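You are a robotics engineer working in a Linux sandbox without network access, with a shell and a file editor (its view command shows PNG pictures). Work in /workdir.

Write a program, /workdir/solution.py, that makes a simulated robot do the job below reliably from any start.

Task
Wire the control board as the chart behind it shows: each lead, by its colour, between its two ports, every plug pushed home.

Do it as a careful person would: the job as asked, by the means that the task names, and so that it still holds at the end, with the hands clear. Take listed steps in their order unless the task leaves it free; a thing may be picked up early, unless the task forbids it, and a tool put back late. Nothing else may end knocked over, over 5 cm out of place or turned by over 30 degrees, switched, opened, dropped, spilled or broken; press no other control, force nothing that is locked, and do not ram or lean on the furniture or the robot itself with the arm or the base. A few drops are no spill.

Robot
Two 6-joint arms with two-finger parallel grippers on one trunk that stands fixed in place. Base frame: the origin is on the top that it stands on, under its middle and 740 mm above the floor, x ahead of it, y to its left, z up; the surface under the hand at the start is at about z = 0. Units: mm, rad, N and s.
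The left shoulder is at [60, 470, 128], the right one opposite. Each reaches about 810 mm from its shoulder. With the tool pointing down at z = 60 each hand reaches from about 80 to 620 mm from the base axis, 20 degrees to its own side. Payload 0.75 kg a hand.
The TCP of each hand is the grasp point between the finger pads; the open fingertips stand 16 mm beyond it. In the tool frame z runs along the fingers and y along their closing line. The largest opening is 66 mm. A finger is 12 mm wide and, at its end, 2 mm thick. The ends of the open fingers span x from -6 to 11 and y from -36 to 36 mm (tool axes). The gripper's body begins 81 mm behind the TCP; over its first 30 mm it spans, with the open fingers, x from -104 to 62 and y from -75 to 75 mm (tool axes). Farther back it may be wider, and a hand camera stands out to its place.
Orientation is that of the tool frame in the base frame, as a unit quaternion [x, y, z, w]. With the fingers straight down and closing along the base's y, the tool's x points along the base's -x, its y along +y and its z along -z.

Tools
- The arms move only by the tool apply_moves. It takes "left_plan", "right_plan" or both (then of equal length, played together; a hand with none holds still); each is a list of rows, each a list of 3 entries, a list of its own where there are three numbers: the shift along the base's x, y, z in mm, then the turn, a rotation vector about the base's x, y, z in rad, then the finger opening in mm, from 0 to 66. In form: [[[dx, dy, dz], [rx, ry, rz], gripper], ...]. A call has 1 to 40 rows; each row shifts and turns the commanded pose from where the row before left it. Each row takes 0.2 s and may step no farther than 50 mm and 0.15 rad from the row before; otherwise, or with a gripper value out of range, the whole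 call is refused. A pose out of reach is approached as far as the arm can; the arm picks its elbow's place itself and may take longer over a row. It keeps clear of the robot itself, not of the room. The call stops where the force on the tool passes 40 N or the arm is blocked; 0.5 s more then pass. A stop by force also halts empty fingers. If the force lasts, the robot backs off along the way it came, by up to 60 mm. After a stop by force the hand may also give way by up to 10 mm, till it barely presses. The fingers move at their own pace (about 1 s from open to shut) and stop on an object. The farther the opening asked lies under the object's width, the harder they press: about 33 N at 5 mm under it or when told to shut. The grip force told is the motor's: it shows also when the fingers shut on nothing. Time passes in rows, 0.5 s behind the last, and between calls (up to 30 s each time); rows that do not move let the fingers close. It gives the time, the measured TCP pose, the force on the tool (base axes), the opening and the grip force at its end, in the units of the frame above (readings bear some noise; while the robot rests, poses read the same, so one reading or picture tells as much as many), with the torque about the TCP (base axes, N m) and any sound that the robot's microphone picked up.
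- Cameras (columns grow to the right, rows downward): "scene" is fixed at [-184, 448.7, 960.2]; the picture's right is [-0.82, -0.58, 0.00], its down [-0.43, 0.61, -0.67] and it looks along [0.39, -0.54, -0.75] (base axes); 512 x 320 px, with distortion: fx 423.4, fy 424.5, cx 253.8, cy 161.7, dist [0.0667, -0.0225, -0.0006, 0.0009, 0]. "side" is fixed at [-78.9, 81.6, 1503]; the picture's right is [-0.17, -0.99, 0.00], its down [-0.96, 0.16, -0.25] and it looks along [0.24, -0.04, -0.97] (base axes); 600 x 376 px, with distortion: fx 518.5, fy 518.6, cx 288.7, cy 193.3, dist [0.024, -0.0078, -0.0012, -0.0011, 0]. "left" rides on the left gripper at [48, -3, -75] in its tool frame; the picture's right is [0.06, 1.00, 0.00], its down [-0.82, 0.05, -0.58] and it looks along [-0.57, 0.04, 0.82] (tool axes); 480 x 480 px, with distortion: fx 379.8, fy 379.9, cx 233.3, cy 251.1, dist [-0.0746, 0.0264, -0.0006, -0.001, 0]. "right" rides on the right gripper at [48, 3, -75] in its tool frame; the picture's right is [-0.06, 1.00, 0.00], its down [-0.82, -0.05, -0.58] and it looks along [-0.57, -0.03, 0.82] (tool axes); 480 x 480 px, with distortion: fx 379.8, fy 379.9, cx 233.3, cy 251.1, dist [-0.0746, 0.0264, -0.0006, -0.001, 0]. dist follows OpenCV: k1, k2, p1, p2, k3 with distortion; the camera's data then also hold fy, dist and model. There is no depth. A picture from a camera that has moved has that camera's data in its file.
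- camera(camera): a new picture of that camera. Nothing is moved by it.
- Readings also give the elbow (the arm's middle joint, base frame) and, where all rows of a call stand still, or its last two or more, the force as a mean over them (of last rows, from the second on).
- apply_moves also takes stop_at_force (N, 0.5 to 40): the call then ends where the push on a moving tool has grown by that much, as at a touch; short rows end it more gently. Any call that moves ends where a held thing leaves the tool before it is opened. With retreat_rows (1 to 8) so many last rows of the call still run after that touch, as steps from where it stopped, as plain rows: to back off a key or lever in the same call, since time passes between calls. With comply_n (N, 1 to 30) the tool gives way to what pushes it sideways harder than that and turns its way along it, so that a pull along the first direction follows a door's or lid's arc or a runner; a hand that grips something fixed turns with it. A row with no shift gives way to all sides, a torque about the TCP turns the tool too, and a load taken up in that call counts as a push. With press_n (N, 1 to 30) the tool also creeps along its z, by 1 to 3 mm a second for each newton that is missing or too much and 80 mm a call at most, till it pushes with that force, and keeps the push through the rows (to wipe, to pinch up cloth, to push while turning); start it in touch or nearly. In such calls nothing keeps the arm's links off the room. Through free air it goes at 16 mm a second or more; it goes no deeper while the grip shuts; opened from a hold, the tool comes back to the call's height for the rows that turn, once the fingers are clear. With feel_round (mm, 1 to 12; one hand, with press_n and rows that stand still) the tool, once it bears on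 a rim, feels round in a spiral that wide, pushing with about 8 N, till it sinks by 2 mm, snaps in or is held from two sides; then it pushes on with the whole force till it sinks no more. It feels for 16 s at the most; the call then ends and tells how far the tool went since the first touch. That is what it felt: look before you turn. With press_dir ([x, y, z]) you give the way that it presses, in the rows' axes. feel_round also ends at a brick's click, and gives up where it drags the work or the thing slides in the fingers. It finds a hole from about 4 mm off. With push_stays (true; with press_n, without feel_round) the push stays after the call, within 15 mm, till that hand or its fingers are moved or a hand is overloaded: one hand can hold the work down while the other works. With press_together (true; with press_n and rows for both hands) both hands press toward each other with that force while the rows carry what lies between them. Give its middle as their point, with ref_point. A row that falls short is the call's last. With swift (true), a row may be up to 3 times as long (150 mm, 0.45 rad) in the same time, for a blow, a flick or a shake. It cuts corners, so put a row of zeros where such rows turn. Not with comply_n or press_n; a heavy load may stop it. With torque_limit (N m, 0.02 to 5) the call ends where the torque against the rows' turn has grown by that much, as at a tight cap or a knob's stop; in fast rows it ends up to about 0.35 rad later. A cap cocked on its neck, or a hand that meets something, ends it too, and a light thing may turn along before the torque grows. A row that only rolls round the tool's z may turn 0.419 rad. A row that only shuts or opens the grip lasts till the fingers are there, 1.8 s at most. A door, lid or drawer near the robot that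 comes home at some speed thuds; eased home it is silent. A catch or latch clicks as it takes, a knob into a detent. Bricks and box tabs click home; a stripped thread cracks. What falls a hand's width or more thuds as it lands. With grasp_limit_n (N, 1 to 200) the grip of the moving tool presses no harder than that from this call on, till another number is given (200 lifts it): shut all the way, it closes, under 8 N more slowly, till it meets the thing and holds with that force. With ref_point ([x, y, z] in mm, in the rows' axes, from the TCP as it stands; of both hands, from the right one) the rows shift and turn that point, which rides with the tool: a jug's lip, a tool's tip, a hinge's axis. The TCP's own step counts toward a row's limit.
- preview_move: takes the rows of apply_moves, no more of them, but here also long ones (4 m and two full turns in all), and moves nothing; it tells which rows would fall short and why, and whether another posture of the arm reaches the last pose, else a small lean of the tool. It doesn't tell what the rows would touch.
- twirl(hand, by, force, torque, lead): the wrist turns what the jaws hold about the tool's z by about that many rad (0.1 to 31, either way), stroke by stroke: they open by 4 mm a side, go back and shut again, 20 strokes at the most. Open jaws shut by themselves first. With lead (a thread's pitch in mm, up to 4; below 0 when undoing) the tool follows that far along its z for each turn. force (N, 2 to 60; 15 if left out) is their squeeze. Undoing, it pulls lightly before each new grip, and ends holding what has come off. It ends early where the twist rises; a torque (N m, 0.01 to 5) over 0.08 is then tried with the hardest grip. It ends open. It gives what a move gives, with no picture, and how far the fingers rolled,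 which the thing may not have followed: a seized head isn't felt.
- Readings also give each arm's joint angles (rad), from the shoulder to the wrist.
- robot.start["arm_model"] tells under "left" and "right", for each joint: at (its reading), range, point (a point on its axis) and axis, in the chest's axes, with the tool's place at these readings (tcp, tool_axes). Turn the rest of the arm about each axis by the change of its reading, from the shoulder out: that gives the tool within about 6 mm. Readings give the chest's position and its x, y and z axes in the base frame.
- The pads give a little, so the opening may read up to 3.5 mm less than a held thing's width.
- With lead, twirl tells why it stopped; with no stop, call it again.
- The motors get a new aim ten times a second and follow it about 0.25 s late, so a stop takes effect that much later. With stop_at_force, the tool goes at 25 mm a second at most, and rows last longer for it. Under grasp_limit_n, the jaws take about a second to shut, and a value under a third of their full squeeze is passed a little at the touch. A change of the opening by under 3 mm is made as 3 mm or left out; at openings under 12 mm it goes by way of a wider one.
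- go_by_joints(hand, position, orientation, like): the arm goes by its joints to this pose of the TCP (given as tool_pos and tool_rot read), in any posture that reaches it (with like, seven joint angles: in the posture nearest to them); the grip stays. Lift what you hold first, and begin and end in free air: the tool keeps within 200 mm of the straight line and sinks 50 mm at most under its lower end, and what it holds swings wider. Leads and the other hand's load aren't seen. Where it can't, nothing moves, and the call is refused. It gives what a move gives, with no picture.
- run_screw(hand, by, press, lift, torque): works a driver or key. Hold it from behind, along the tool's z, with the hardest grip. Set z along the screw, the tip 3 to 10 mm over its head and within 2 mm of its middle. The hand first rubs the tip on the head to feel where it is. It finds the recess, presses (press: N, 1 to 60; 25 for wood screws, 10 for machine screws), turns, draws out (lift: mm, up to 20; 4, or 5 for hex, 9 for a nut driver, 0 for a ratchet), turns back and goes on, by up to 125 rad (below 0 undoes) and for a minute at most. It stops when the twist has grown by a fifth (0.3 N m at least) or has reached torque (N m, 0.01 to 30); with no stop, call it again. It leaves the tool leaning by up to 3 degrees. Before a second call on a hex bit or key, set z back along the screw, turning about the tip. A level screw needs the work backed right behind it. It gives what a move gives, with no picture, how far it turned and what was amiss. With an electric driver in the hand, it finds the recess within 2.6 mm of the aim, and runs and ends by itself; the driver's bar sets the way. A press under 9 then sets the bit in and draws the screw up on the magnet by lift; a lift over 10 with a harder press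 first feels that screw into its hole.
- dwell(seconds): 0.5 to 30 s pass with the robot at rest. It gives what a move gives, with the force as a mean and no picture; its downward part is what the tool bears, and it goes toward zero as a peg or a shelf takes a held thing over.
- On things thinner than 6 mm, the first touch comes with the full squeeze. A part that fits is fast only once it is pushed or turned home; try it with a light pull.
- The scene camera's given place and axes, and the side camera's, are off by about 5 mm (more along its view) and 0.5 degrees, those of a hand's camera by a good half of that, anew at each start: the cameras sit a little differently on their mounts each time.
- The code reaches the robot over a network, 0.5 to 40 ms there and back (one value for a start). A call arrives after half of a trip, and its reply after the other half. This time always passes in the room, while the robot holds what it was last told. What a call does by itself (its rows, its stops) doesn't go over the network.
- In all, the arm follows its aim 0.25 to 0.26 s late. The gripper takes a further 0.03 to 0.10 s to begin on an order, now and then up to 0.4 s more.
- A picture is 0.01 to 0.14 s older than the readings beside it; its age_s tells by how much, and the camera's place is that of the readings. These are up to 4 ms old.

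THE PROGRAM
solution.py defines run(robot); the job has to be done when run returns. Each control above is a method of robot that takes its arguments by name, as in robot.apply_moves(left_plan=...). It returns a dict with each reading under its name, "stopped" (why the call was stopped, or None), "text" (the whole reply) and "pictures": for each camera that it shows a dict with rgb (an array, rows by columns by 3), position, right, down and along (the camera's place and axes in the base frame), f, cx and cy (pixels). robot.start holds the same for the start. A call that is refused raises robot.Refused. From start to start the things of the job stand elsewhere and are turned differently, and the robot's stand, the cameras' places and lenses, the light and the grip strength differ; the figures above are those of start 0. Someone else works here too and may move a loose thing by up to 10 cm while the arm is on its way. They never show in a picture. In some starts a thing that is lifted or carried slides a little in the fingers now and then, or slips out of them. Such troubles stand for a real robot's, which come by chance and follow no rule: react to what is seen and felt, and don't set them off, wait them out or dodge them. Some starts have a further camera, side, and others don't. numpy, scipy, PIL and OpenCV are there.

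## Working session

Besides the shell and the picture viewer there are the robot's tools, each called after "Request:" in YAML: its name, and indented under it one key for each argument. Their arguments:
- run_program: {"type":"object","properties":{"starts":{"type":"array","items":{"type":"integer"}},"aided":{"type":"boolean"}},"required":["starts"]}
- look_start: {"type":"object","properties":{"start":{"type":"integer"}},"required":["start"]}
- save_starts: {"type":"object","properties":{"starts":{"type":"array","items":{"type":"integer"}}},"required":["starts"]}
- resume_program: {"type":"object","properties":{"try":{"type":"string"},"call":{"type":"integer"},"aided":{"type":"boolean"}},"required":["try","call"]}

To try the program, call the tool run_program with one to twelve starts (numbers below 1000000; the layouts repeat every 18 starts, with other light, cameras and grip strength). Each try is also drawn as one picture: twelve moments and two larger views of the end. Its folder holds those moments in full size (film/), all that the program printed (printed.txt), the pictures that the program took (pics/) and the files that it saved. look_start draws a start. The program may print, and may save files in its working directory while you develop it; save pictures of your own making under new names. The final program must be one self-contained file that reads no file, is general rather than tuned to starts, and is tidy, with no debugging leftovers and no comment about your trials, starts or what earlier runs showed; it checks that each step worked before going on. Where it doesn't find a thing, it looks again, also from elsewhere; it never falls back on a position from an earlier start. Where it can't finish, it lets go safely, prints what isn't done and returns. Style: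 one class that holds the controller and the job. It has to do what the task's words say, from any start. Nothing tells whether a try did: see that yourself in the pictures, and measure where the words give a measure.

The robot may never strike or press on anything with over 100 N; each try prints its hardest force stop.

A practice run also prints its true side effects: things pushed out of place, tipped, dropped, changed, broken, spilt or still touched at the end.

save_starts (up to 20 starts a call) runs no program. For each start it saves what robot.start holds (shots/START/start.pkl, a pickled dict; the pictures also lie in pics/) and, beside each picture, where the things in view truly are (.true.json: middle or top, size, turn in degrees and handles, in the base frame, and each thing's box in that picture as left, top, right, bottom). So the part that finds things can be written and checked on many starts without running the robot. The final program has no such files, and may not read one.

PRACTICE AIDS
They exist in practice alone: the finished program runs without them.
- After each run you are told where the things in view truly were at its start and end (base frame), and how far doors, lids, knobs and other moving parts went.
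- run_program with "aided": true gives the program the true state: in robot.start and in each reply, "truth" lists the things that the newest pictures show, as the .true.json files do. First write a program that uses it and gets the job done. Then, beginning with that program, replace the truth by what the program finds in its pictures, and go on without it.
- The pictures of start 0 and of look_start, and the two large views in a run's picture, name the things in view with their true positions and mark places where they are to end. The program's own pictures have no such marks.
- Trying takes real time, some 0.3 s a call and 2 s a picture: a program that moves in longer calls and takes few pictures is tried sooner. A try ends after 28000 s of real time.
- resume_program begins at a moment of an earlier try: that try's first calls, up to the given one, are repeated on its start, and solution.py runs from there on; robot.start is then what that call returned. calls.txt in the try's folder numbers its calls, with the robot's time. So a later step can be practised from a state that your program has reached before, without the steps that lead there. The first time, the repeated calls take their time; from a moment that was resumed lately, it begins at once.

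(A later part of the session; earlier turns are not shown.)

View /workdir/v/a.png

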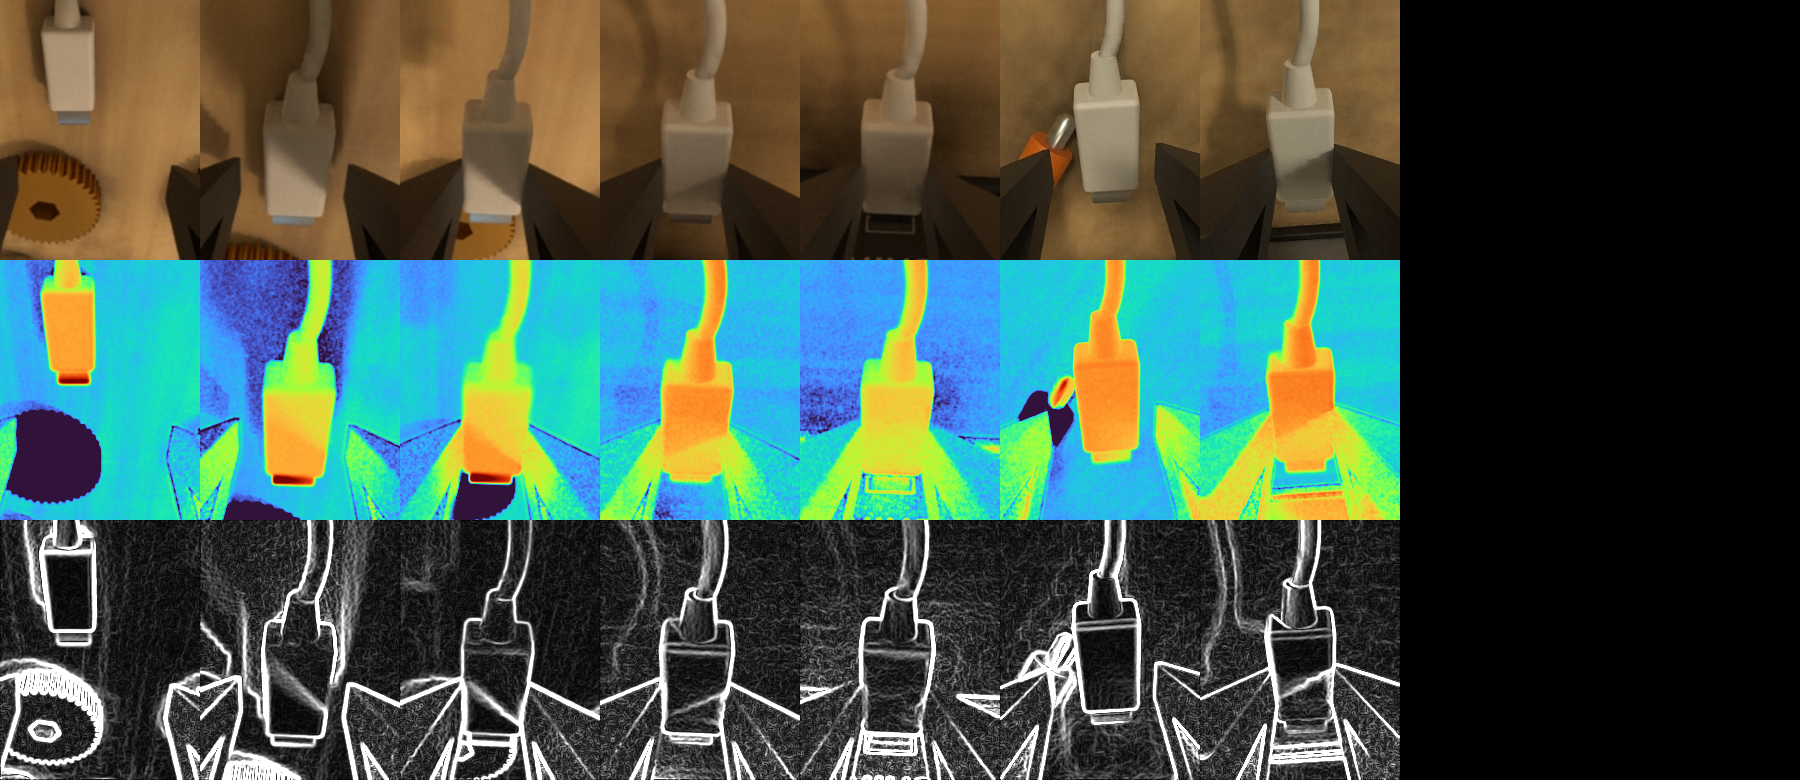

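```bash
cd /workdir && wc -l src/*.py && cat src/a_geom.py
```

```text
  419 src/a_geom.py
  171 src/b_plug.py
  185 src/c_ctrl.py
  128 src/d_look.py
   47 src/e1.py
   23 src/e2.py
   25 src/e3.py
   72 src/e4.py
   32 src/x_dev.py
 1102 total
"""Wires the control board as the chart behind it shows."""
import cv2
import numpy as np
from scipy.spatial.transform import Rotation

HANDS = ("left", "right")
DEG = np.pi / 180
OPEN = 66.0

# The board, in its own frame: the origin lies on the bench under the middle of the modules'
# front faces; x points into them, y to the left, z up.
TOP, DEPTH, PLATE, LIP, PORT_Z, BOARD_END = 44.0, 63.0, 4.0, 4.0, 20.0, 325.0
WOOD, BLACK = (165, 128, 75), (28, 28, 28)
MODULES = (  # y, width, colour, width of the printed name, and its ink's middle from y
    (282, 58, (175, 140, 30), 41, 1.9), (202, 90, (180, 170, 150), 39, 0.7), (122, 58, (45, 43, 40), 40, -0.1),
    (0, 174, (110, 110, 105), 82, -0.2), (-122, 58, (190, 90, 30), 34, -0.6), (-202, 90, (35, 115, 105), 38, 0.6),
    (-282, 58, (80, 50, 115), 42, 0.0))
PORTS = (  # y, kind, label
    (282, "round", "OUT"), (223, "round", "POWER"), (181, "square", "NET"), (122, "flat", "DATA"),
    (63, "square", "NET"), (21, "flat", "DATA"), (-21, "round", "LAMP"), (-63, "square", "BUS"),
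    (-122, "round", "IN"), (-181, "square", "IN"), (-223, "square", "OUT"), (-282, "square", "IN"))
LABELS = {  # width, and the ink's middle from the label's: to the left, upward
    "OUT": (19, 0.5, 0.2), "POWER": (29, 0.0, 0.2), "NET": (18, 1.0, 0.2), "DATA": (23, 0.6, 0.0),
    "LAMP": (26, -0.7, -0.1), "BUS": (18.5, 0.5, -0.1), "IN": (9, 0.15, 0.0)}
MOUTHS = {"round": (8.0, 8.0), "square": (14.5, 11.0), "flat": (14.6, 7.2)}

# A finger's outline in the hand's frame, y counted outward from its pad.
FINGER = np.array([(17.0, 16.5, -15.0), (11.8, 1.0, 15.6), (11.5, 0.0, 15.6), (1.7, 0.0, 16.0), (-17.3, 5.6, -35.0)])

# The map of the bench, in the base frame, one cell to the millimetre.
MAP_X, MAP_Y = np.arange(-20.0, 540.0), np.arange(-720.0, 720.0)

# A wall may stand beside the bench: the elbows go no farther than this past the board's ends.
ELBOW_ROOM = 170.0

# Half of the band within which friction holds each joint.
STICTION = np.array([0.10, 0.95, 0.40, 0.25, 0.25, 0.15]) * DEG


# ---------------------------------------------------------------------------- geometry

def pose(turn=(0, 0, 0), shift=(0, 0, 0)):
    """A 4 x 4 pose from a rotation vector (or matrix) and a shift."""
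    T = np.eye(4)
    turn = np.array(turn, float)
    T[:3, :3] = turn if turn.ndim == 2 else cv2.Rodrigues(turn)[0]
    T[:3, 3] = shift
    return T


def inverse(T):
    return pose(T[:3, :3].T, -T[:3, :3].T @ T[:3, 3])


def apply(T, points):
    return np.asarray(points, float) @ T[:3, :3].T + T[:3, 3]


def rotvec(R):
    return Rotation.from_matrix(R[:3, :3]).as_rotvec()


def nudge(z):
    """A small pose from three shifts and three turns."""
    return pose(z[3:], z[:3])


def offset(T):
    """The inverse of nudge."""
    return np.r_[T[:3, 3], rotvec(T)]


def gap(A, B):
    """Shift and turn from pose A to pose B, in the axes that both are given in."""
    return np.r_[B[:3, 3] - A[:3, 3], rotvec(B[:3, :3] @ A[:3, :3].T)]


def flat(x, y, z, yaw):
    return pose((0, 0, yaw), (x, y, z))


def raised(T, height):
    return pose(shift=(0, 0, height)) @ T


def heading(T):
    return np.arctan2(T[1, 0], T[0, 0])


def wrap(angle):
    return (angle + np.pi) % (2 * np.pi) - np.pi


def downward(lean=0.0):
    """The hand pointing down, its camera behind it, its fingers leaning ahead (+x) by lean."""
    return pose((0, -lean, 0)) @ pose((0, np.pi, 0))


def spread(*sigmas):
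    """A covariance from three spreads in mm and three in degrees."""
    return np.diag((np.array(sigmas, float) * [1, 1, 1, DEG, DEG, DEG]) ** 2)


def chain(arm, q):
    """How each joint's axis, and last the tool, is displaced at joint angles q."""
    links = [np.eye(4)]
    for axis, point, angle in zip(arm["axis"], arm["point"], q - arm["at"]):
        R = cv2.Rodrigues(axis * angle)[0]
        links.append(links[-1] @ pose(R, point - R @ point))
    return np.array(links)


def forward(arm, q):
    """The tool's pose at joint angles q, and the Jacobian of its shift and turn."""
    links = chain(arm, q)
    T = links[-1] @ arm["tool"]
    axes, points = (np.einsum("nij,nj->ni", links[:-1, :3, :3], arm[key]) for key in ("axis", "point"))
    return T, np.vstack([np.cross(axes, T[:3, 3] - points - links[:-1, :3, 3]).T, axes.T])


def solve(arm, target, q):
    """Joint angles near q that put the tool at target, or None."""
    q = np.array(q, float)
    weight = np.array([1, 1, 1, 200, 200, 200.0])
    for _ in range(40):
        T, J = forward(arm, q)
        miss, J = gap(T, target) * weight, J * weight[:, None]
        if np.abs(miss).max() < 0.01:
            return q
        step = np.linalg.solve(J.T @ J + 4 * np.eye(6), J.T @ miss)
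        q = np.clip(q + step * min(1, 0.5 / np.abs(step).max()), *arm["range"].T)
    return None


def project(view, points):
    """Pixels of points given in the camera's frame."""
    points = np.asarray(points, float)
    depth = np.maximum(points[..., 2], 5.0)
    x, y = np.clip(points[..., 0] / depth, -3, 3), np.clip(points[..., 1] / depth, -3, 3)
    k1, k2, p1, p2 = view["dist"][:4]
    r2 = np.minimum(x * x + y * y, 1.5)
    scale = 1 + k1 * r2 + k2 * r2 * r2
    return np.stack([view["f"] * (x * scale + 2 * p1 * x * y + p2 * (r2 + 2 * x * x)) + view["cx"],
                     view["fy"] * (y * scale + p1 * (r2 + 2 * y * y) + 2 * p2 * x * y) + view["cy"]], -1)


def sample(image, pixels):
    pixels = np.asarray(pixels, np.float32)
    if pixels.ndim == 2:
        return sample(image, pixels[:, None])[:, 0]
    return cv2.remap(image, pixels[..., 0], pixels[..., 1], cv2.INTER_LINEAR)


def camera_pose(picture):
    u, _, v = np.linalg.svd(np.array([picture["right"], picture["down"], picture["along"]], float).T)
    return pose(u @ v, picture["position"])


def fit(view, T, prior, measure, rounds, guess=(0,) * 6):
    """Refines T (a thing's pose in the camera's frame) under a prior covariance in the thing's frame.

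    measure(T, round) gives points of the thing, the pixels where they are seen, the direction in
    which each is measured and its spread. Returns the change, its covariance and the residuals.
    """
    z, stiffness = np.array(guess, float), np.linalg.inv(prior)
    normal, residual = stiffness, np.zeros(0)
    steps = np.diag([1e-2] * 3 + [1e-4] * 3)
    for each in rounds:
        found = measure(T @ nudge(z), each)
        if len(found) == 0:
            return np.zeros(6), prior, np.zeros(0)
        points, seen, direction, sigma = found[:, :3], found[:, 3:5], found[:, 5:7], found[:, 7]

        def misses(change):
            return np.sum((project(view, apply(T @ nudge(change), points)) - seen) * direction, 1) / sigma

        residual = misses(z)
        J = np.array([(misses(z + step) - residual) / step.sum() for step in steps]).T
        for softness in (8, 4, 2, 1.5, 1.5):
            weight = 1 / (1 + (residual / softness) ** 2)
            normal = J.T @ (J * weight[:, None]) + stiffness
            z = z - np.linalg.solve(normal, J.T @ (residual * weight) + stiffness @ z)
            residual = misses(z)
    return z, np.linalg.inv(normal), residual


def find_edges(view, T, edges, reach, sigma, least=0.4):
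    """Looks across a thing's edges for steps of the expected colour.

    Each row of edges holds a point, the edge's direction, a direction to its inner side and the
    colour step (inner less outer, in roots of the values). Returns rows as fit() takes them.
    """
    points, along, inward, contrast = edges[:, :3], edges[:, 3:6], edges[:, 6:9], edges[:, 9:]
    pixels = project(view, apply(T, points))
    tangent = project(view, apply(T, points + along)) - pixels
    across = np.c_[-tangent[:, 1], tangent[:, 0]] / (np.linalg.norm(tangent, axis=1)[:, None] + 1e-9)
    across *= np.sign(np.sum(across * (project(view, apply(T, points + inward)) - pixels), 1))[:, None]
    ticks = np.arange(-reach - 1.5, reach + 1.6, 0.5)
    line = pixels[:, None] + across[:, None] * ticks[None, :, None]
    shade = np.einsum("nkc,nc->nk", sample(view["root"], line), contrast / np.linalg.norm(contrast, axis=1)[:, None])
    free = sample(view["free"], line) > 0.99
    step = (shade[:, 4:] - shade[:, :-4]) * (free[:, 4:] & free[:, :-4])
    best = step[:, 1:-1].argmax(1) + 1
    before, peak, after = (step[np.arange(len(step)), best + k] for k in (-1, 0, 1))
    good = (peak > least) & (before > 0) & (after > 0) & (peak >= np.maximum(before, after))
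    good &= sample(view["free"], pixels) > 0.99
    place = ticks[best + 2] + 0.25 * (before - after) / np.minimum(before - 2 * peak + after, -1e-6)
    return np.c_[points, pixels + across * place[:, None], across, np.full(len(points), sigma)][good]


def edge_rows(start, end, inward, inner, outer, pitch=6.0, margin=4.0):
    """Points along a straight edge, as find_edges() takes them."""
    start, end = np.array(start, float), np.array(end, float)
    length = np.linalg.norm(end - start)
    along = (end - start) / length
    return [np.r_[start + along * s, along, inward, np.sqrt(inner) - np.sqrt(outer)]
            for s in np.linspace(margin, length - margin, max(2, int(length / pitch)))]


# ---------------------------------------------------------------------------- the fingers

def finger_outline(opening, side):
    return FINGER * [1, side, 1] + [0, side * opening / 2, 0]


def free_of_fingers(view, mount, opening, margin=3):
    """1 where the picture is not covered by the fingers."""
    height, width = view["rgb"].shape[:2]
    free = np.ones((height, width), np.uint8)
    for side in (-1, 1):
        far, *tip, root = project(view, apply(inverse(mount), finger_outline(opening, side)))
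        far, root = tip[0] + 8 * (far - tip[0]), tip[-1] + 3 * (root - tip[-1])
        outline = np.array([far, *tip, root, (far[0], root[1])])
        cv2.fillPoly(free, [np.int32(outline * 4)], 0, shift=2)
    free[[0, -1]], free[:, [0, -1]] = 0, 0
    return cv2.erode(free, np.ones((2 * margin + 1,) * 2, np.uint8)).astype(np.float32)


def find_mount(views, mount):
    """The camera's pose in the frame of the fingers, from their outline in several pictures."""
    brightest = np.max([view["root"] for view in views], 0)
    view = dict(views[0], root=brightest, free=np.ones(brightest.shape[:2], np.float32))
    rows = []
    for side in (-1, 1):
        far, back, tip, front, root = finger_outline(view["opening"], side)
        rows += edge_rows(back, (back + far) / 2, (0, side, -3), BLACK, WOOD, 2, 1.5)
        rows += edge_rows(tip, front, (0, side, 0), BLACK, WOOD, 1, 1.5)
        rows += edge_rows(front, (front + root) / 2, (0, side, 0), BLACK, WOOD, 3, 1.5)
    z, _, residual = fit(view, inverse(mount), spread(4, 4, 4, 0.3, 0.3, 0.3),
                         lambda T, reach: find_edges(view, T, np.array(rows), reach, reach / 5, 0.8), (30, 15, 6, 3))
    if np.sum(np.abs(residual) < 2) < len(rows) / 2:
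        return None
    return inverse(inverse(mount) @ nudge(z))


# ---------------------------------------------------------------------------- the board

def board_edges():
    rows = edge_rows((-LIP, -BOARD_END, 0), (-LIP, BOARD_END, 0), (0, 0, 1), BLACK, WOOD)
    for y, width, colour, _, _ in MODULES:
        colour = np.array(colour)
        if colour.max() < 60:
            continue
        rows += edge_rows((0, y - width / 2, PLATE), (0, y + width / 2, PLATE), (0, 0, 1), colour, BLACK)
        for side in (-1, 1):
            end = y + side * width / 2
            rows += edge_rows((0, end, PLATE), (0, end, TOP), (0, -side, 0), colour, colour * 0.3)
            rows += edge_rows((0, end, TOP), (0.6 * DEPTH, end, TOP), (0, -side, 0), colour, colour * 0.3)
    return np.array(rows)


def board_marks():
    """The ports and the printing: middle, its ink's offset, upward direction, width and height."""
    marks = []
    for y, kind, label in PORTS:
        width, aside, up = LABELS[label]
        marks.append(((0, y, PORT_Z), (0, 0), (0, 0, 1), *MOUTHS[kind]))
        marks.append(((0, y, 36.0), (aside, up), (0, 0, 1), width, 7.0))
        marks.append(((10.3, y, TOP + 0.25), (aside, up), (1, 0, 0), width, 7.0))
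    return marks + [((28.4, y, TOP + 0.25), (aside, 0), (1, 0, 0), width, 9.0) for y, _, _, width, aside in MODULES]


BOARD_EDGES, BOARD_MARKS = board_edges(), board_marks()


def find_marks(view, T, sigma):
    """Finds the middles of the ports and labels near where T puts them; rows as fit() takes them."""
    rows, eye = [], inverse(T)[:3, 3]
    left = np.array([0.0, 1.0, 0.0])
    for index, (middle, ink, up, width, height) in enumerate(BOARD_MARKS):
        middle, up = np.array(middle, float), np.array(up, float)
        sight = eye - middle
        distance = np.linalg.norm(sight)
        if sight @ np.cross(up, left) * view["f"] < 0.45 * distance ** 2 or index in view.get("hidden", ()):
            continue
        a = np.arange(-width / 2 - 3, width / 2 + 3.1, 0.4)
        b = np.arange(-height / 2 - 2, height / 2 + 2.1, 0.4)
        place = middle
        for _ in range(2):
            pixels = project(view, apply(T, place + a[None, :, None] * left + b[:, None, None] * up))
            shown = sample(view["free"], pixels).min(0) > 0.99
            whole = shown[4:-4].all()
            if shown.sum() < 25 or (not whole and index % 3 == 0 and index < 36):
                break
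            patch = sample(view["log"], pixels)[:, shown]
            low, high = (cv2.blur(rim.mean(0, keepdims=True), (9, 1)) for rim in (patch[:2], patch[-2:]))
            share = np.linspace(0, 1, len(b))[:, None, None]
            ink_depth = np.linalg.norm(patch - low * (1 - share) - high * share, axis=-1)
            full = np.percentile(ink_depth, 93)
            if full < 0.15:
                break
            weight = np.clip(ink_depth / full - 0.3, 0, 0.5)
            move = np.array([weight.sum(0) @ a[shown], weight.sum(1) @ b]) / weight.sum()
            place = place + (move[0] - ink[0]) * whole * left + move[1] * up
        else:
            breadth = np.sqrt(weight.sum(1) @ (b - move[1]) ** 2 / weight.sum()) / height
            if not 0.17 < breadth < 0.42 or abs(move[1]) > 0.8 or np.linalg.norm(low - high, axis=-1).max() > 0.6:
                continue
            seen = place + (ink[0] if whole else move[0]) * left
            point = middle + (ink[0] if whole else move[0]) * left + ink[1] * whole * up
            pixel, to_left, to_up = project(view, apply(T, [seen, seen + left, seen + up]))
            for line, size in ((to_left - pixel, 1 if whole else 3), (to_up - pixel, 1 + width / 15 if whole else 0)):
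                if size:
                    rows.append(np.r_[point, pixel, np.array([-line[1], line[0]]) / np.linalg.norm(line), sigma * size, index])
    return np.array(rows)


def sketch_board(view, T, shrink, border):
    """A coarse drawing of the board at T, with its coverage as a fourth channel."""
    size = np.array(view["rgb"].shape[:2]) // shrink + 2 * border
    image = np.zeros((*size, 4), np.uint8)

    def face(corners, colour):
        corners = apply(T, corners)
        if corners[:, 2].min() > 15:
            pixels = project(view, corners) / shrink + border
            cv2.fillConvexPoly(image, np.int32(pixels * 8), [int(v) for v in colour] + [255], 8, 3)

    for y in range(-340, 340, 20):
        face([(-25, y, 0), (DEPTH + 40, y, 0), (DEPTH + 40, y + 20, 0), (-25, y + 20, 0)], WOOD)
    for y in np.arange(-BOARD_END, BOARD_END, 26):
        face([(-LIP, y, 0), (DEPTH + LIP, y, PLATE), (DEPTH + LIP, y + 26, PLATE), (-LIP, y + 26, 0)], BLACK)
    eye = inverse(T)[:3, 3]
    for y, width, colour, _, _ in sorted(MODULES, key=lambda module: -abs(module[0] - eye[1])):
        a, b, colour = y - width / 2, y + width / 2, np.array(colour)
        for end in (a, b):
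            face([(0, end, PLATE), (DEPTH, end, PLATE), (DEPTH, end, TOP), (0, end, TOP)], colour * 0.5)
        face([(0, a, PLATE), (0, b, PLATE), (0, b, TOP), (0, a, TOP)], colour * 0.85)
        face([(0, a, TOP), (0, b, TOP), (DEPTH, b, TOP), (DEPTH, a, TOP)], colour)
    return image.astype(np.float32)


def correlate(image, shown, pattern, covered):
    """Normalised correlation of a masked pattern over a masked image, and the overlap's area."""
    def slide(a, b):
        return cv2.matchTemplate(np.ascontiguousarray(a, np.float32), np.ascontiguousarray(b, np.float32), cv2.TM_CCORR)

    area = slide(shown, covered) + 1
    both = first = second = 0
    for k in range(3):
        a, b = image[..., k] * shown, pattern[..., k] * covered
        sum_a, sum_b = slide(a, covered), slide(shown, b)
        both = both + slide(a, b) - sum_a * sum_b / area
        first = first + slide(a * image[..., k], covered) - sum_a ** 2 / area
        second = second + slide(shown, b * pattern[..., k]) - sum_b ** 2 / area
    return both / np.sqrt(np.maximum(first * second, 1.0)), area


def match_board(view, T, border):
    """Rolls and swings the camera till the drawing of the board fits the picture; also gives the score."""
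    shrink = 4
    picture = cv2.resize(view["root"], None, fx=1 / shrink, fy=1 / shrink, interpolation=cv2.INTER_AREA)
    free = cv2.resize(view["free"], None, fx=1 / shrink, fy=1 / shrink, interpolation=cv2.INTER_AREA) > 0.99
    best = (-1.0, T)
    for roll in np.arange(-8, 9, 2) * DEG:
        rolled = pose((0, 0, roll)) @ T
        sketch = sketch_board(view, rolled, shrink, border)
        score, area = correlate(np.sqrt(sketch[..., :3]), sketch[..., 3] / 255, picture, free)
        score *= area > 1200
        row, column = np.unravel_index(score.argmax(), score.shape)
        if score[row, column] > best[0]:
            swing = np.array([row - border, border - column, 0]) * shrink / view["f"]
            best = (score[row, column], pose(swing) @ rolled)
    return best


def overhead(view, xs, ys, z):
    """Pixels of a level grid, whether the picture shows them, and how far the eye is off each point's plumb line."""
    points = np.stack([*np.meshgrid(xs, ys, indexing="ij"), np.full((len(xs), len(ys)), z)], -1)
    seen = apply(inverse(view["eye"]), points)
    pixels = project(view, seen)
    shown = (sample(view["free"], pixels) > 0.99) & (seen[..., 2] > 30)
    return pixels, shown, np.linalg.norm(points[..., :2] - view["eye"][:2, 3], axis=-1) / (view["eye"][2, 3] - z)


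def spot_board(view):
    """The likeliest places and yaws of the board, from its modules' colours."""
    cell, reach = 5.0, 70
    xs, ys = (view["eye"][k, 3] + cell * np.arange(-150, 151) for k in (0, 1))
    pixels, shown, slant = overhead(view, xs, ys, TOP)
    picture, shown = sample(cv2.blur(view["root"], (5, 5)), pixels), shown & (slant < 1.1)
    u, v = np.meshgrid(*[cell * np.arange(-reach, reach + 1)] * 2, indexing="ij")
    found, places = [], []
    for yaw in np.arange(-28, 29, 4) * DEG:
        x, y = u * np.cos(yaw) + v * np.sin(yaw), v * np.cos(yaw) - u * np.sin(yaw)
        pattern = np.zeros((*x.shape, 3)) + WOOD
        for middle, width, colour, _, _ in MODULES:
            pattern[(np.abs(y - middle) < width / 2 + 3) & (x > -20) & (x < DEPTH)] = colour
        covered = (x > -45) & (x < DEPTH + 20) & (np.abs(y) < BOARD_END + 20)
        score, area = correlate(picture, shown, np.sqrt(pattern), covered)
        score *= np.minimum(area / 1100, 1)
        for _ in range(2):
            i, j = np.unravel_index(score.argmax(), score.shape)
            found.append((score[i, j], xs[i + reach], ys[j + reach], 0.0, yaw))
            score[max(i - 12, 0):i + 12, max(j - 12, 0):j + 12] = 0
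    for score, *place in sorted(found, reverse=True):
        if score > 0.4 and all(np.hypot(place[0] - other[0], place[1] - other[1]) > 60 for other in places):
            places.append(np.array(place))
    return places[:3]
```

```bash
cd /workdir && cat src/b_plug.py
```

```text
# ---------------------------------------------------------------------------- leads and plugs

# Each lead's kind of plug, and its hue against the wood (logarithms of red and of blue over green).
LEADS = {"red": ("round", (0.95, 0.15)), "orange": ("round", (0.45, -0.75)), "white": ("flat", (-0.16, 0.36)),
         "blue": ("square", (-0.65, 0.95)), "yellow": ("square", (0.0, -1.2)), "green": ("square", (-1.0, -0.25))}
# A plug's frame lies in its body's front face, x toward the nose. Sizes are along, across, up.
SHAPES = {"square": {"body": (28.0, 16.0, 13.0), "nose": (11.0, 11.7, 8.0)},
          "flat": {"body": (26.0, 16.0, 12.0), "nose": (9.0, 12.0, 4.5)},
          "round": {"body": (26.0, 13.0, 13.0), "nose": (10.0, 5.5, 5.5)}}
BOOT = 12.0


def solid(back, front, width, height, bevel, turned):
    """Points on a box, or a turned part, with rounded edges."""
    k = np.arange(400) + 0.5
    x = 1 - k / 200
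    ways = np.c_[x, np.sqrt(1 - x * x) * np.cos(k * 2.39996), np.sqrt(1 - x * x) * np.sin(k * 2.39996)]
    core = np.sign(ways)
    if turned:
        core[:, 1:] = ways[:, 1:] / np.linalg.norm(ways[:, 1:], axis=1)[:, None]
    return core * (np.array([front - back, width, height]) / 2 - bevel) + bevel * ways + [(front + back) / 2, 0, 0]


def plug_parts(kind):
    (length, width, height), nose = SHAPES[kind]["body"], SHAPES[kind]["nose"]
    turned = kind == "round"
    boot = solid(-length - BOOT, -length, 8.6, 8.6, 0.3, True)
    boot[boot[:, 0] < -length - BOOT / 2, 1:] *= 0.72
    return (solid(-length, 0, width, height, 1.5, turned), boot,
            solid(-2, nose[0], nose[1], nose[2], 1.5 if turned else 0.2, turned))


PARTS = {kind: plug_parts(kind) for kind in SHAPES}


def find_wood(rgb):
    """The logarithm of the bench's colour in a picture."""
    colours = np.log(rgb[::4, ::4].reshape(-1, 3) + 4.0)
    red, blue = colours[:, 0] - colours[:, 1], colours[:, 2] - colours[:, 1]
    wooden = (np.abs(red - 0.22) < 0.2) & (np.abs(blue + 0.46) < 0.22) & (colours[:, 1] > 4.0)
    return np.median(colours[wooden], 0) if wooden.sum() > 100 else np.log(WOOD)


def likeness(tone, colour):
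    """0 on wood and on other colours, 1 on a lead of this colour; tone is the log picture less the wood's."""
    hue, wanted = tone[..., [0, 2]] - tone[..., 1:2], np.array(LEADS[colour][1], np.float32)
    size = np.linalg.norm(wanted)
    along = hue @ wanted / size
    aside = np.abs(hue @ np.array([-wanted[1], wanted[0]])) / size
    like = np.clip(along / size * 1.5 - 0.15, 0, 1) * np.clip(2 - aside / (0.03 + 0.2 * np.abs(along)), 0, 1)
    if colour == "white":
        return like * np.clip((tone[..., 1] + 0.75) * 4, 0, 1) * np.clip((0.75 - along) * 6, 0, 1)
    return like * np.clip((tone.max(-1) + 1.9) * 3, 0, 1)


def outline(view, T, kind, pitch=4.0):
    """Points on a plug's outline in the picture: place on the plug, pixel, outward direction, part."""
    hulls, rows = [], []
    for points in PARTS[kind]:
        pixels = project(view, apply(T, points)).astype(np.float32)
        order = cv2.convexHull(pixels, returnPoints=False)[:, 0]
        hulls.append((points[order], pixels[order]))
    from_behind = inverse(T)[0, 3] < 0
    for part, (points, pixels) in enumerate(hulls):
        points, closed = np.vstack([points, points[:1]]), np.vstack([pixels, pixels[:1]])
        steps = np.diff(closed, axis=0)
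        run = np.r_[0, np.cumsum(np.linalg.norm(steps, axis=1))]
        for at in np.arange(0.01, run[-1], pitch):
            k = np.searchsorted(run, at) - 1
            share = (at - run[k]) / (run[k + 1] - run[k])
            point, pixel = points[k] + share * (points[k + 1] - points[k]), closed[k] + share * steps[k]
            covers = ((1,) if from_behind else (1, 2), (0,), (0,))[part]
            if any(cv2.pointPolygonTest(hulls[c][1], (float(pixel[0]), float(pixel[1])), True) > -2 for c in covers):
                continue
            if part == 1 and point[0] < PARTS[kind][1][:, 0].min() + 1:
                continue
            outward = np.array([steps[k, 1], -steps[k, 0]]) / (run[k + 1] - run[k])
            rows.append(np.r_[point, pixel, outward * np.sign(outward @ (pixel - pixels.mean(0))), part])
    return np.array(rows).reshape(-1, 8)


def find_outline(view, T, colour, reach):
    """Looks across a plug's outline for the end of its colour; rows as fit() takes them."""
    rows = outline(view, T, LEADS[colour][0])
    if len(rows) == 0:
        return rows
    points, outward, nose = rows[:, :3], rows[:, 5:7], rows[:, 7] == 2
    pixels = project(view, apply(T, points))
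    ticks = np.arange(-reach - 4, reach + 4.1, 0.5)
    line = pixels[:, None] + outward[:, None] * ticks[None, :, None]
    tone, root = sample(view["tone"], line), sample(view["root"], line)
    like = np.where(nose[:, None], likeness(tone + 0.4, "white"), likeness(tone, colour))
    free = sample(view["free"], line) > 0.99
    fall = (like[:, :-8] - like[:, 8:]) * (free[:, :-8] & free[:, 8:])
    slope = np.linalg.norm(root[:, 6:-2] - root[:, 2:-6], axis=-1)
    best = (fall * slope)[:, 4:-4].argmax(1) + 4
    each = np.arange(len(rows))
    around = best[:, None] + np.arange(-3, 4)
    weight = slope[each[:, None], around]
    weight = np.maximum(weight - 0.6 * weight.max(1, keepdims=True), 0) + 1e-6
    place = np.sum(weight * ticks[around + 4], 1) / weight.sum(1)
    good = (fall[each, best] > 0.4) & (np.abs(place) < reach)
    sigma = (0.7 + reach / 4) * np.where(rows[:, 7] == 0, 1, 1.6)
    return np.c_[points, pixels + outward * place[:, None], outward, sigma, rows[:, 7]][good]


def map_pixels(points):
    return np.stack([points[..., 1] - MAP_Y[0], points[..., 0] - MAP_X[0]], -1)


def grid(xs, ys):
    return np.array([(x, y) for x in xs for y in ys], float)


def spot_plugs(like, kind):
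    """Plugs lying on the map of a lead's colour, best first, as scores and poses."""
    (length, width, height), nose = SHAPES[kind]["body"], SHAPES[kind]["nose"][0]
    half, middle = width / 2, np.linspace(3 - length, -3, 6)
    patches = ((1.0, grid(middle, (2 - half, 0, half - 2))),
               (0.35, grid(-length - np.array([4, 8, 12, 16]), (0,))),
               (-0.6, grid(middle, (-half - 5, half + 5))),
               (-0.25, grid(-length - np.array([5, 9]), (-half - 1, half + 1))),
               (-0.2, grid(np.array([3, 6]), (-half, half))),
               (-0.35, grid(nose + np.array([4, 8]), (-2, 0, 2))))
    points = np.vstack([patch for _, patch in patches]) + [length / 2, 0]
    weights = np.concatenate([np.full(len(patch), weight / len(patch)) for weight, patch in patches])
    tried = (points[None] + grid(np.arange(-9, 10, 1.5), np.arange(-3, 3.1, 1.5))[:, None]) @ [1, 1j]
    yaws = np.arange(0, 360, 6) * DEG
    tried = (tried[None] * np.exp(1j * yaws)[:, None, None]).reshape(-1, len(points))
    thick = cv2.GaussianBlur(like, (0, 0), 4.0)
    found = []
    for _ in range(14):
        i, j = np.unravel_index(thick.argmax(), thick.shape)
        if thick[i, j] < 0.5:
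            break
        cv2.circle(thick, (int(j), int(i)), 14, 0, -1)
        score = sample(like, np.stack([tried.imag + j, tried.real + i], -1)) @ weights
        best = score.argmax()
        yaw = yaws[best * len(yaws) // len(score)]
        front = tried[best, 0] - np.exp(1j * yaw) * ((points[0] - [length / 2, 0]) @ [1, 1j])
        found.append((score[best], flat(MAP_X[i] + front.real, MAP_Y[j] + front.imag, height / 2, yaw)))
    plugs = []
    for score, T in sorted(found, key=lambda each: -each[0]):
        if score > 0.7 and all(np.linalg.norm(body_middle(T) - body_middle(other)) > 13 for _, other in plugs):
            plugs.append((score, T))
    return plugs


def body_middle(T):
    return apply(T, (-13.5, 0, 0))


def fit_plug(view, T, colour, prior, rounds):
    """Refines a plug's pose in the camera's frame; also gives the share of its body's outline that was found."""
    z, _, _ = fit(view, T, prior, lambda T, reach: find_outline(view, T, colour, reach), rounds)
    T = T @ nudge(z)
    expected, found = outline(view, T, LEADS[colour][0]), find_outline(view, T, colour, 2)
    if len(found) == 0:
        return T, 0.0
    ends = expected[:, None, 3:5] + expected[:, None, 5:7] * np.array([-2.0, 2.0])[:, None]
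    visible = np.sum((expected[:, 7] == 0) & (sample(view["free"], ends).min(1) > 0.99))
    return T, np.sum(found[:, 8] == 0) / max(visible, 12)


def grip_on(kind, lean, tilt=0.0, along=18.0):
    """The hand's pose in the frame of a lying plug, the fingertips just off the bench."""
    width, height = SHAPES[kind]["body"][1:]
    lowest = 1.0 - height / 2 + abs(np.sin(tilt)) * (width / 2 + 5)
    return pose((tilt, 0, 0), (-along, 0, lowest)) @ downward(lean) @ pose(shift=-FINGER[2])
```

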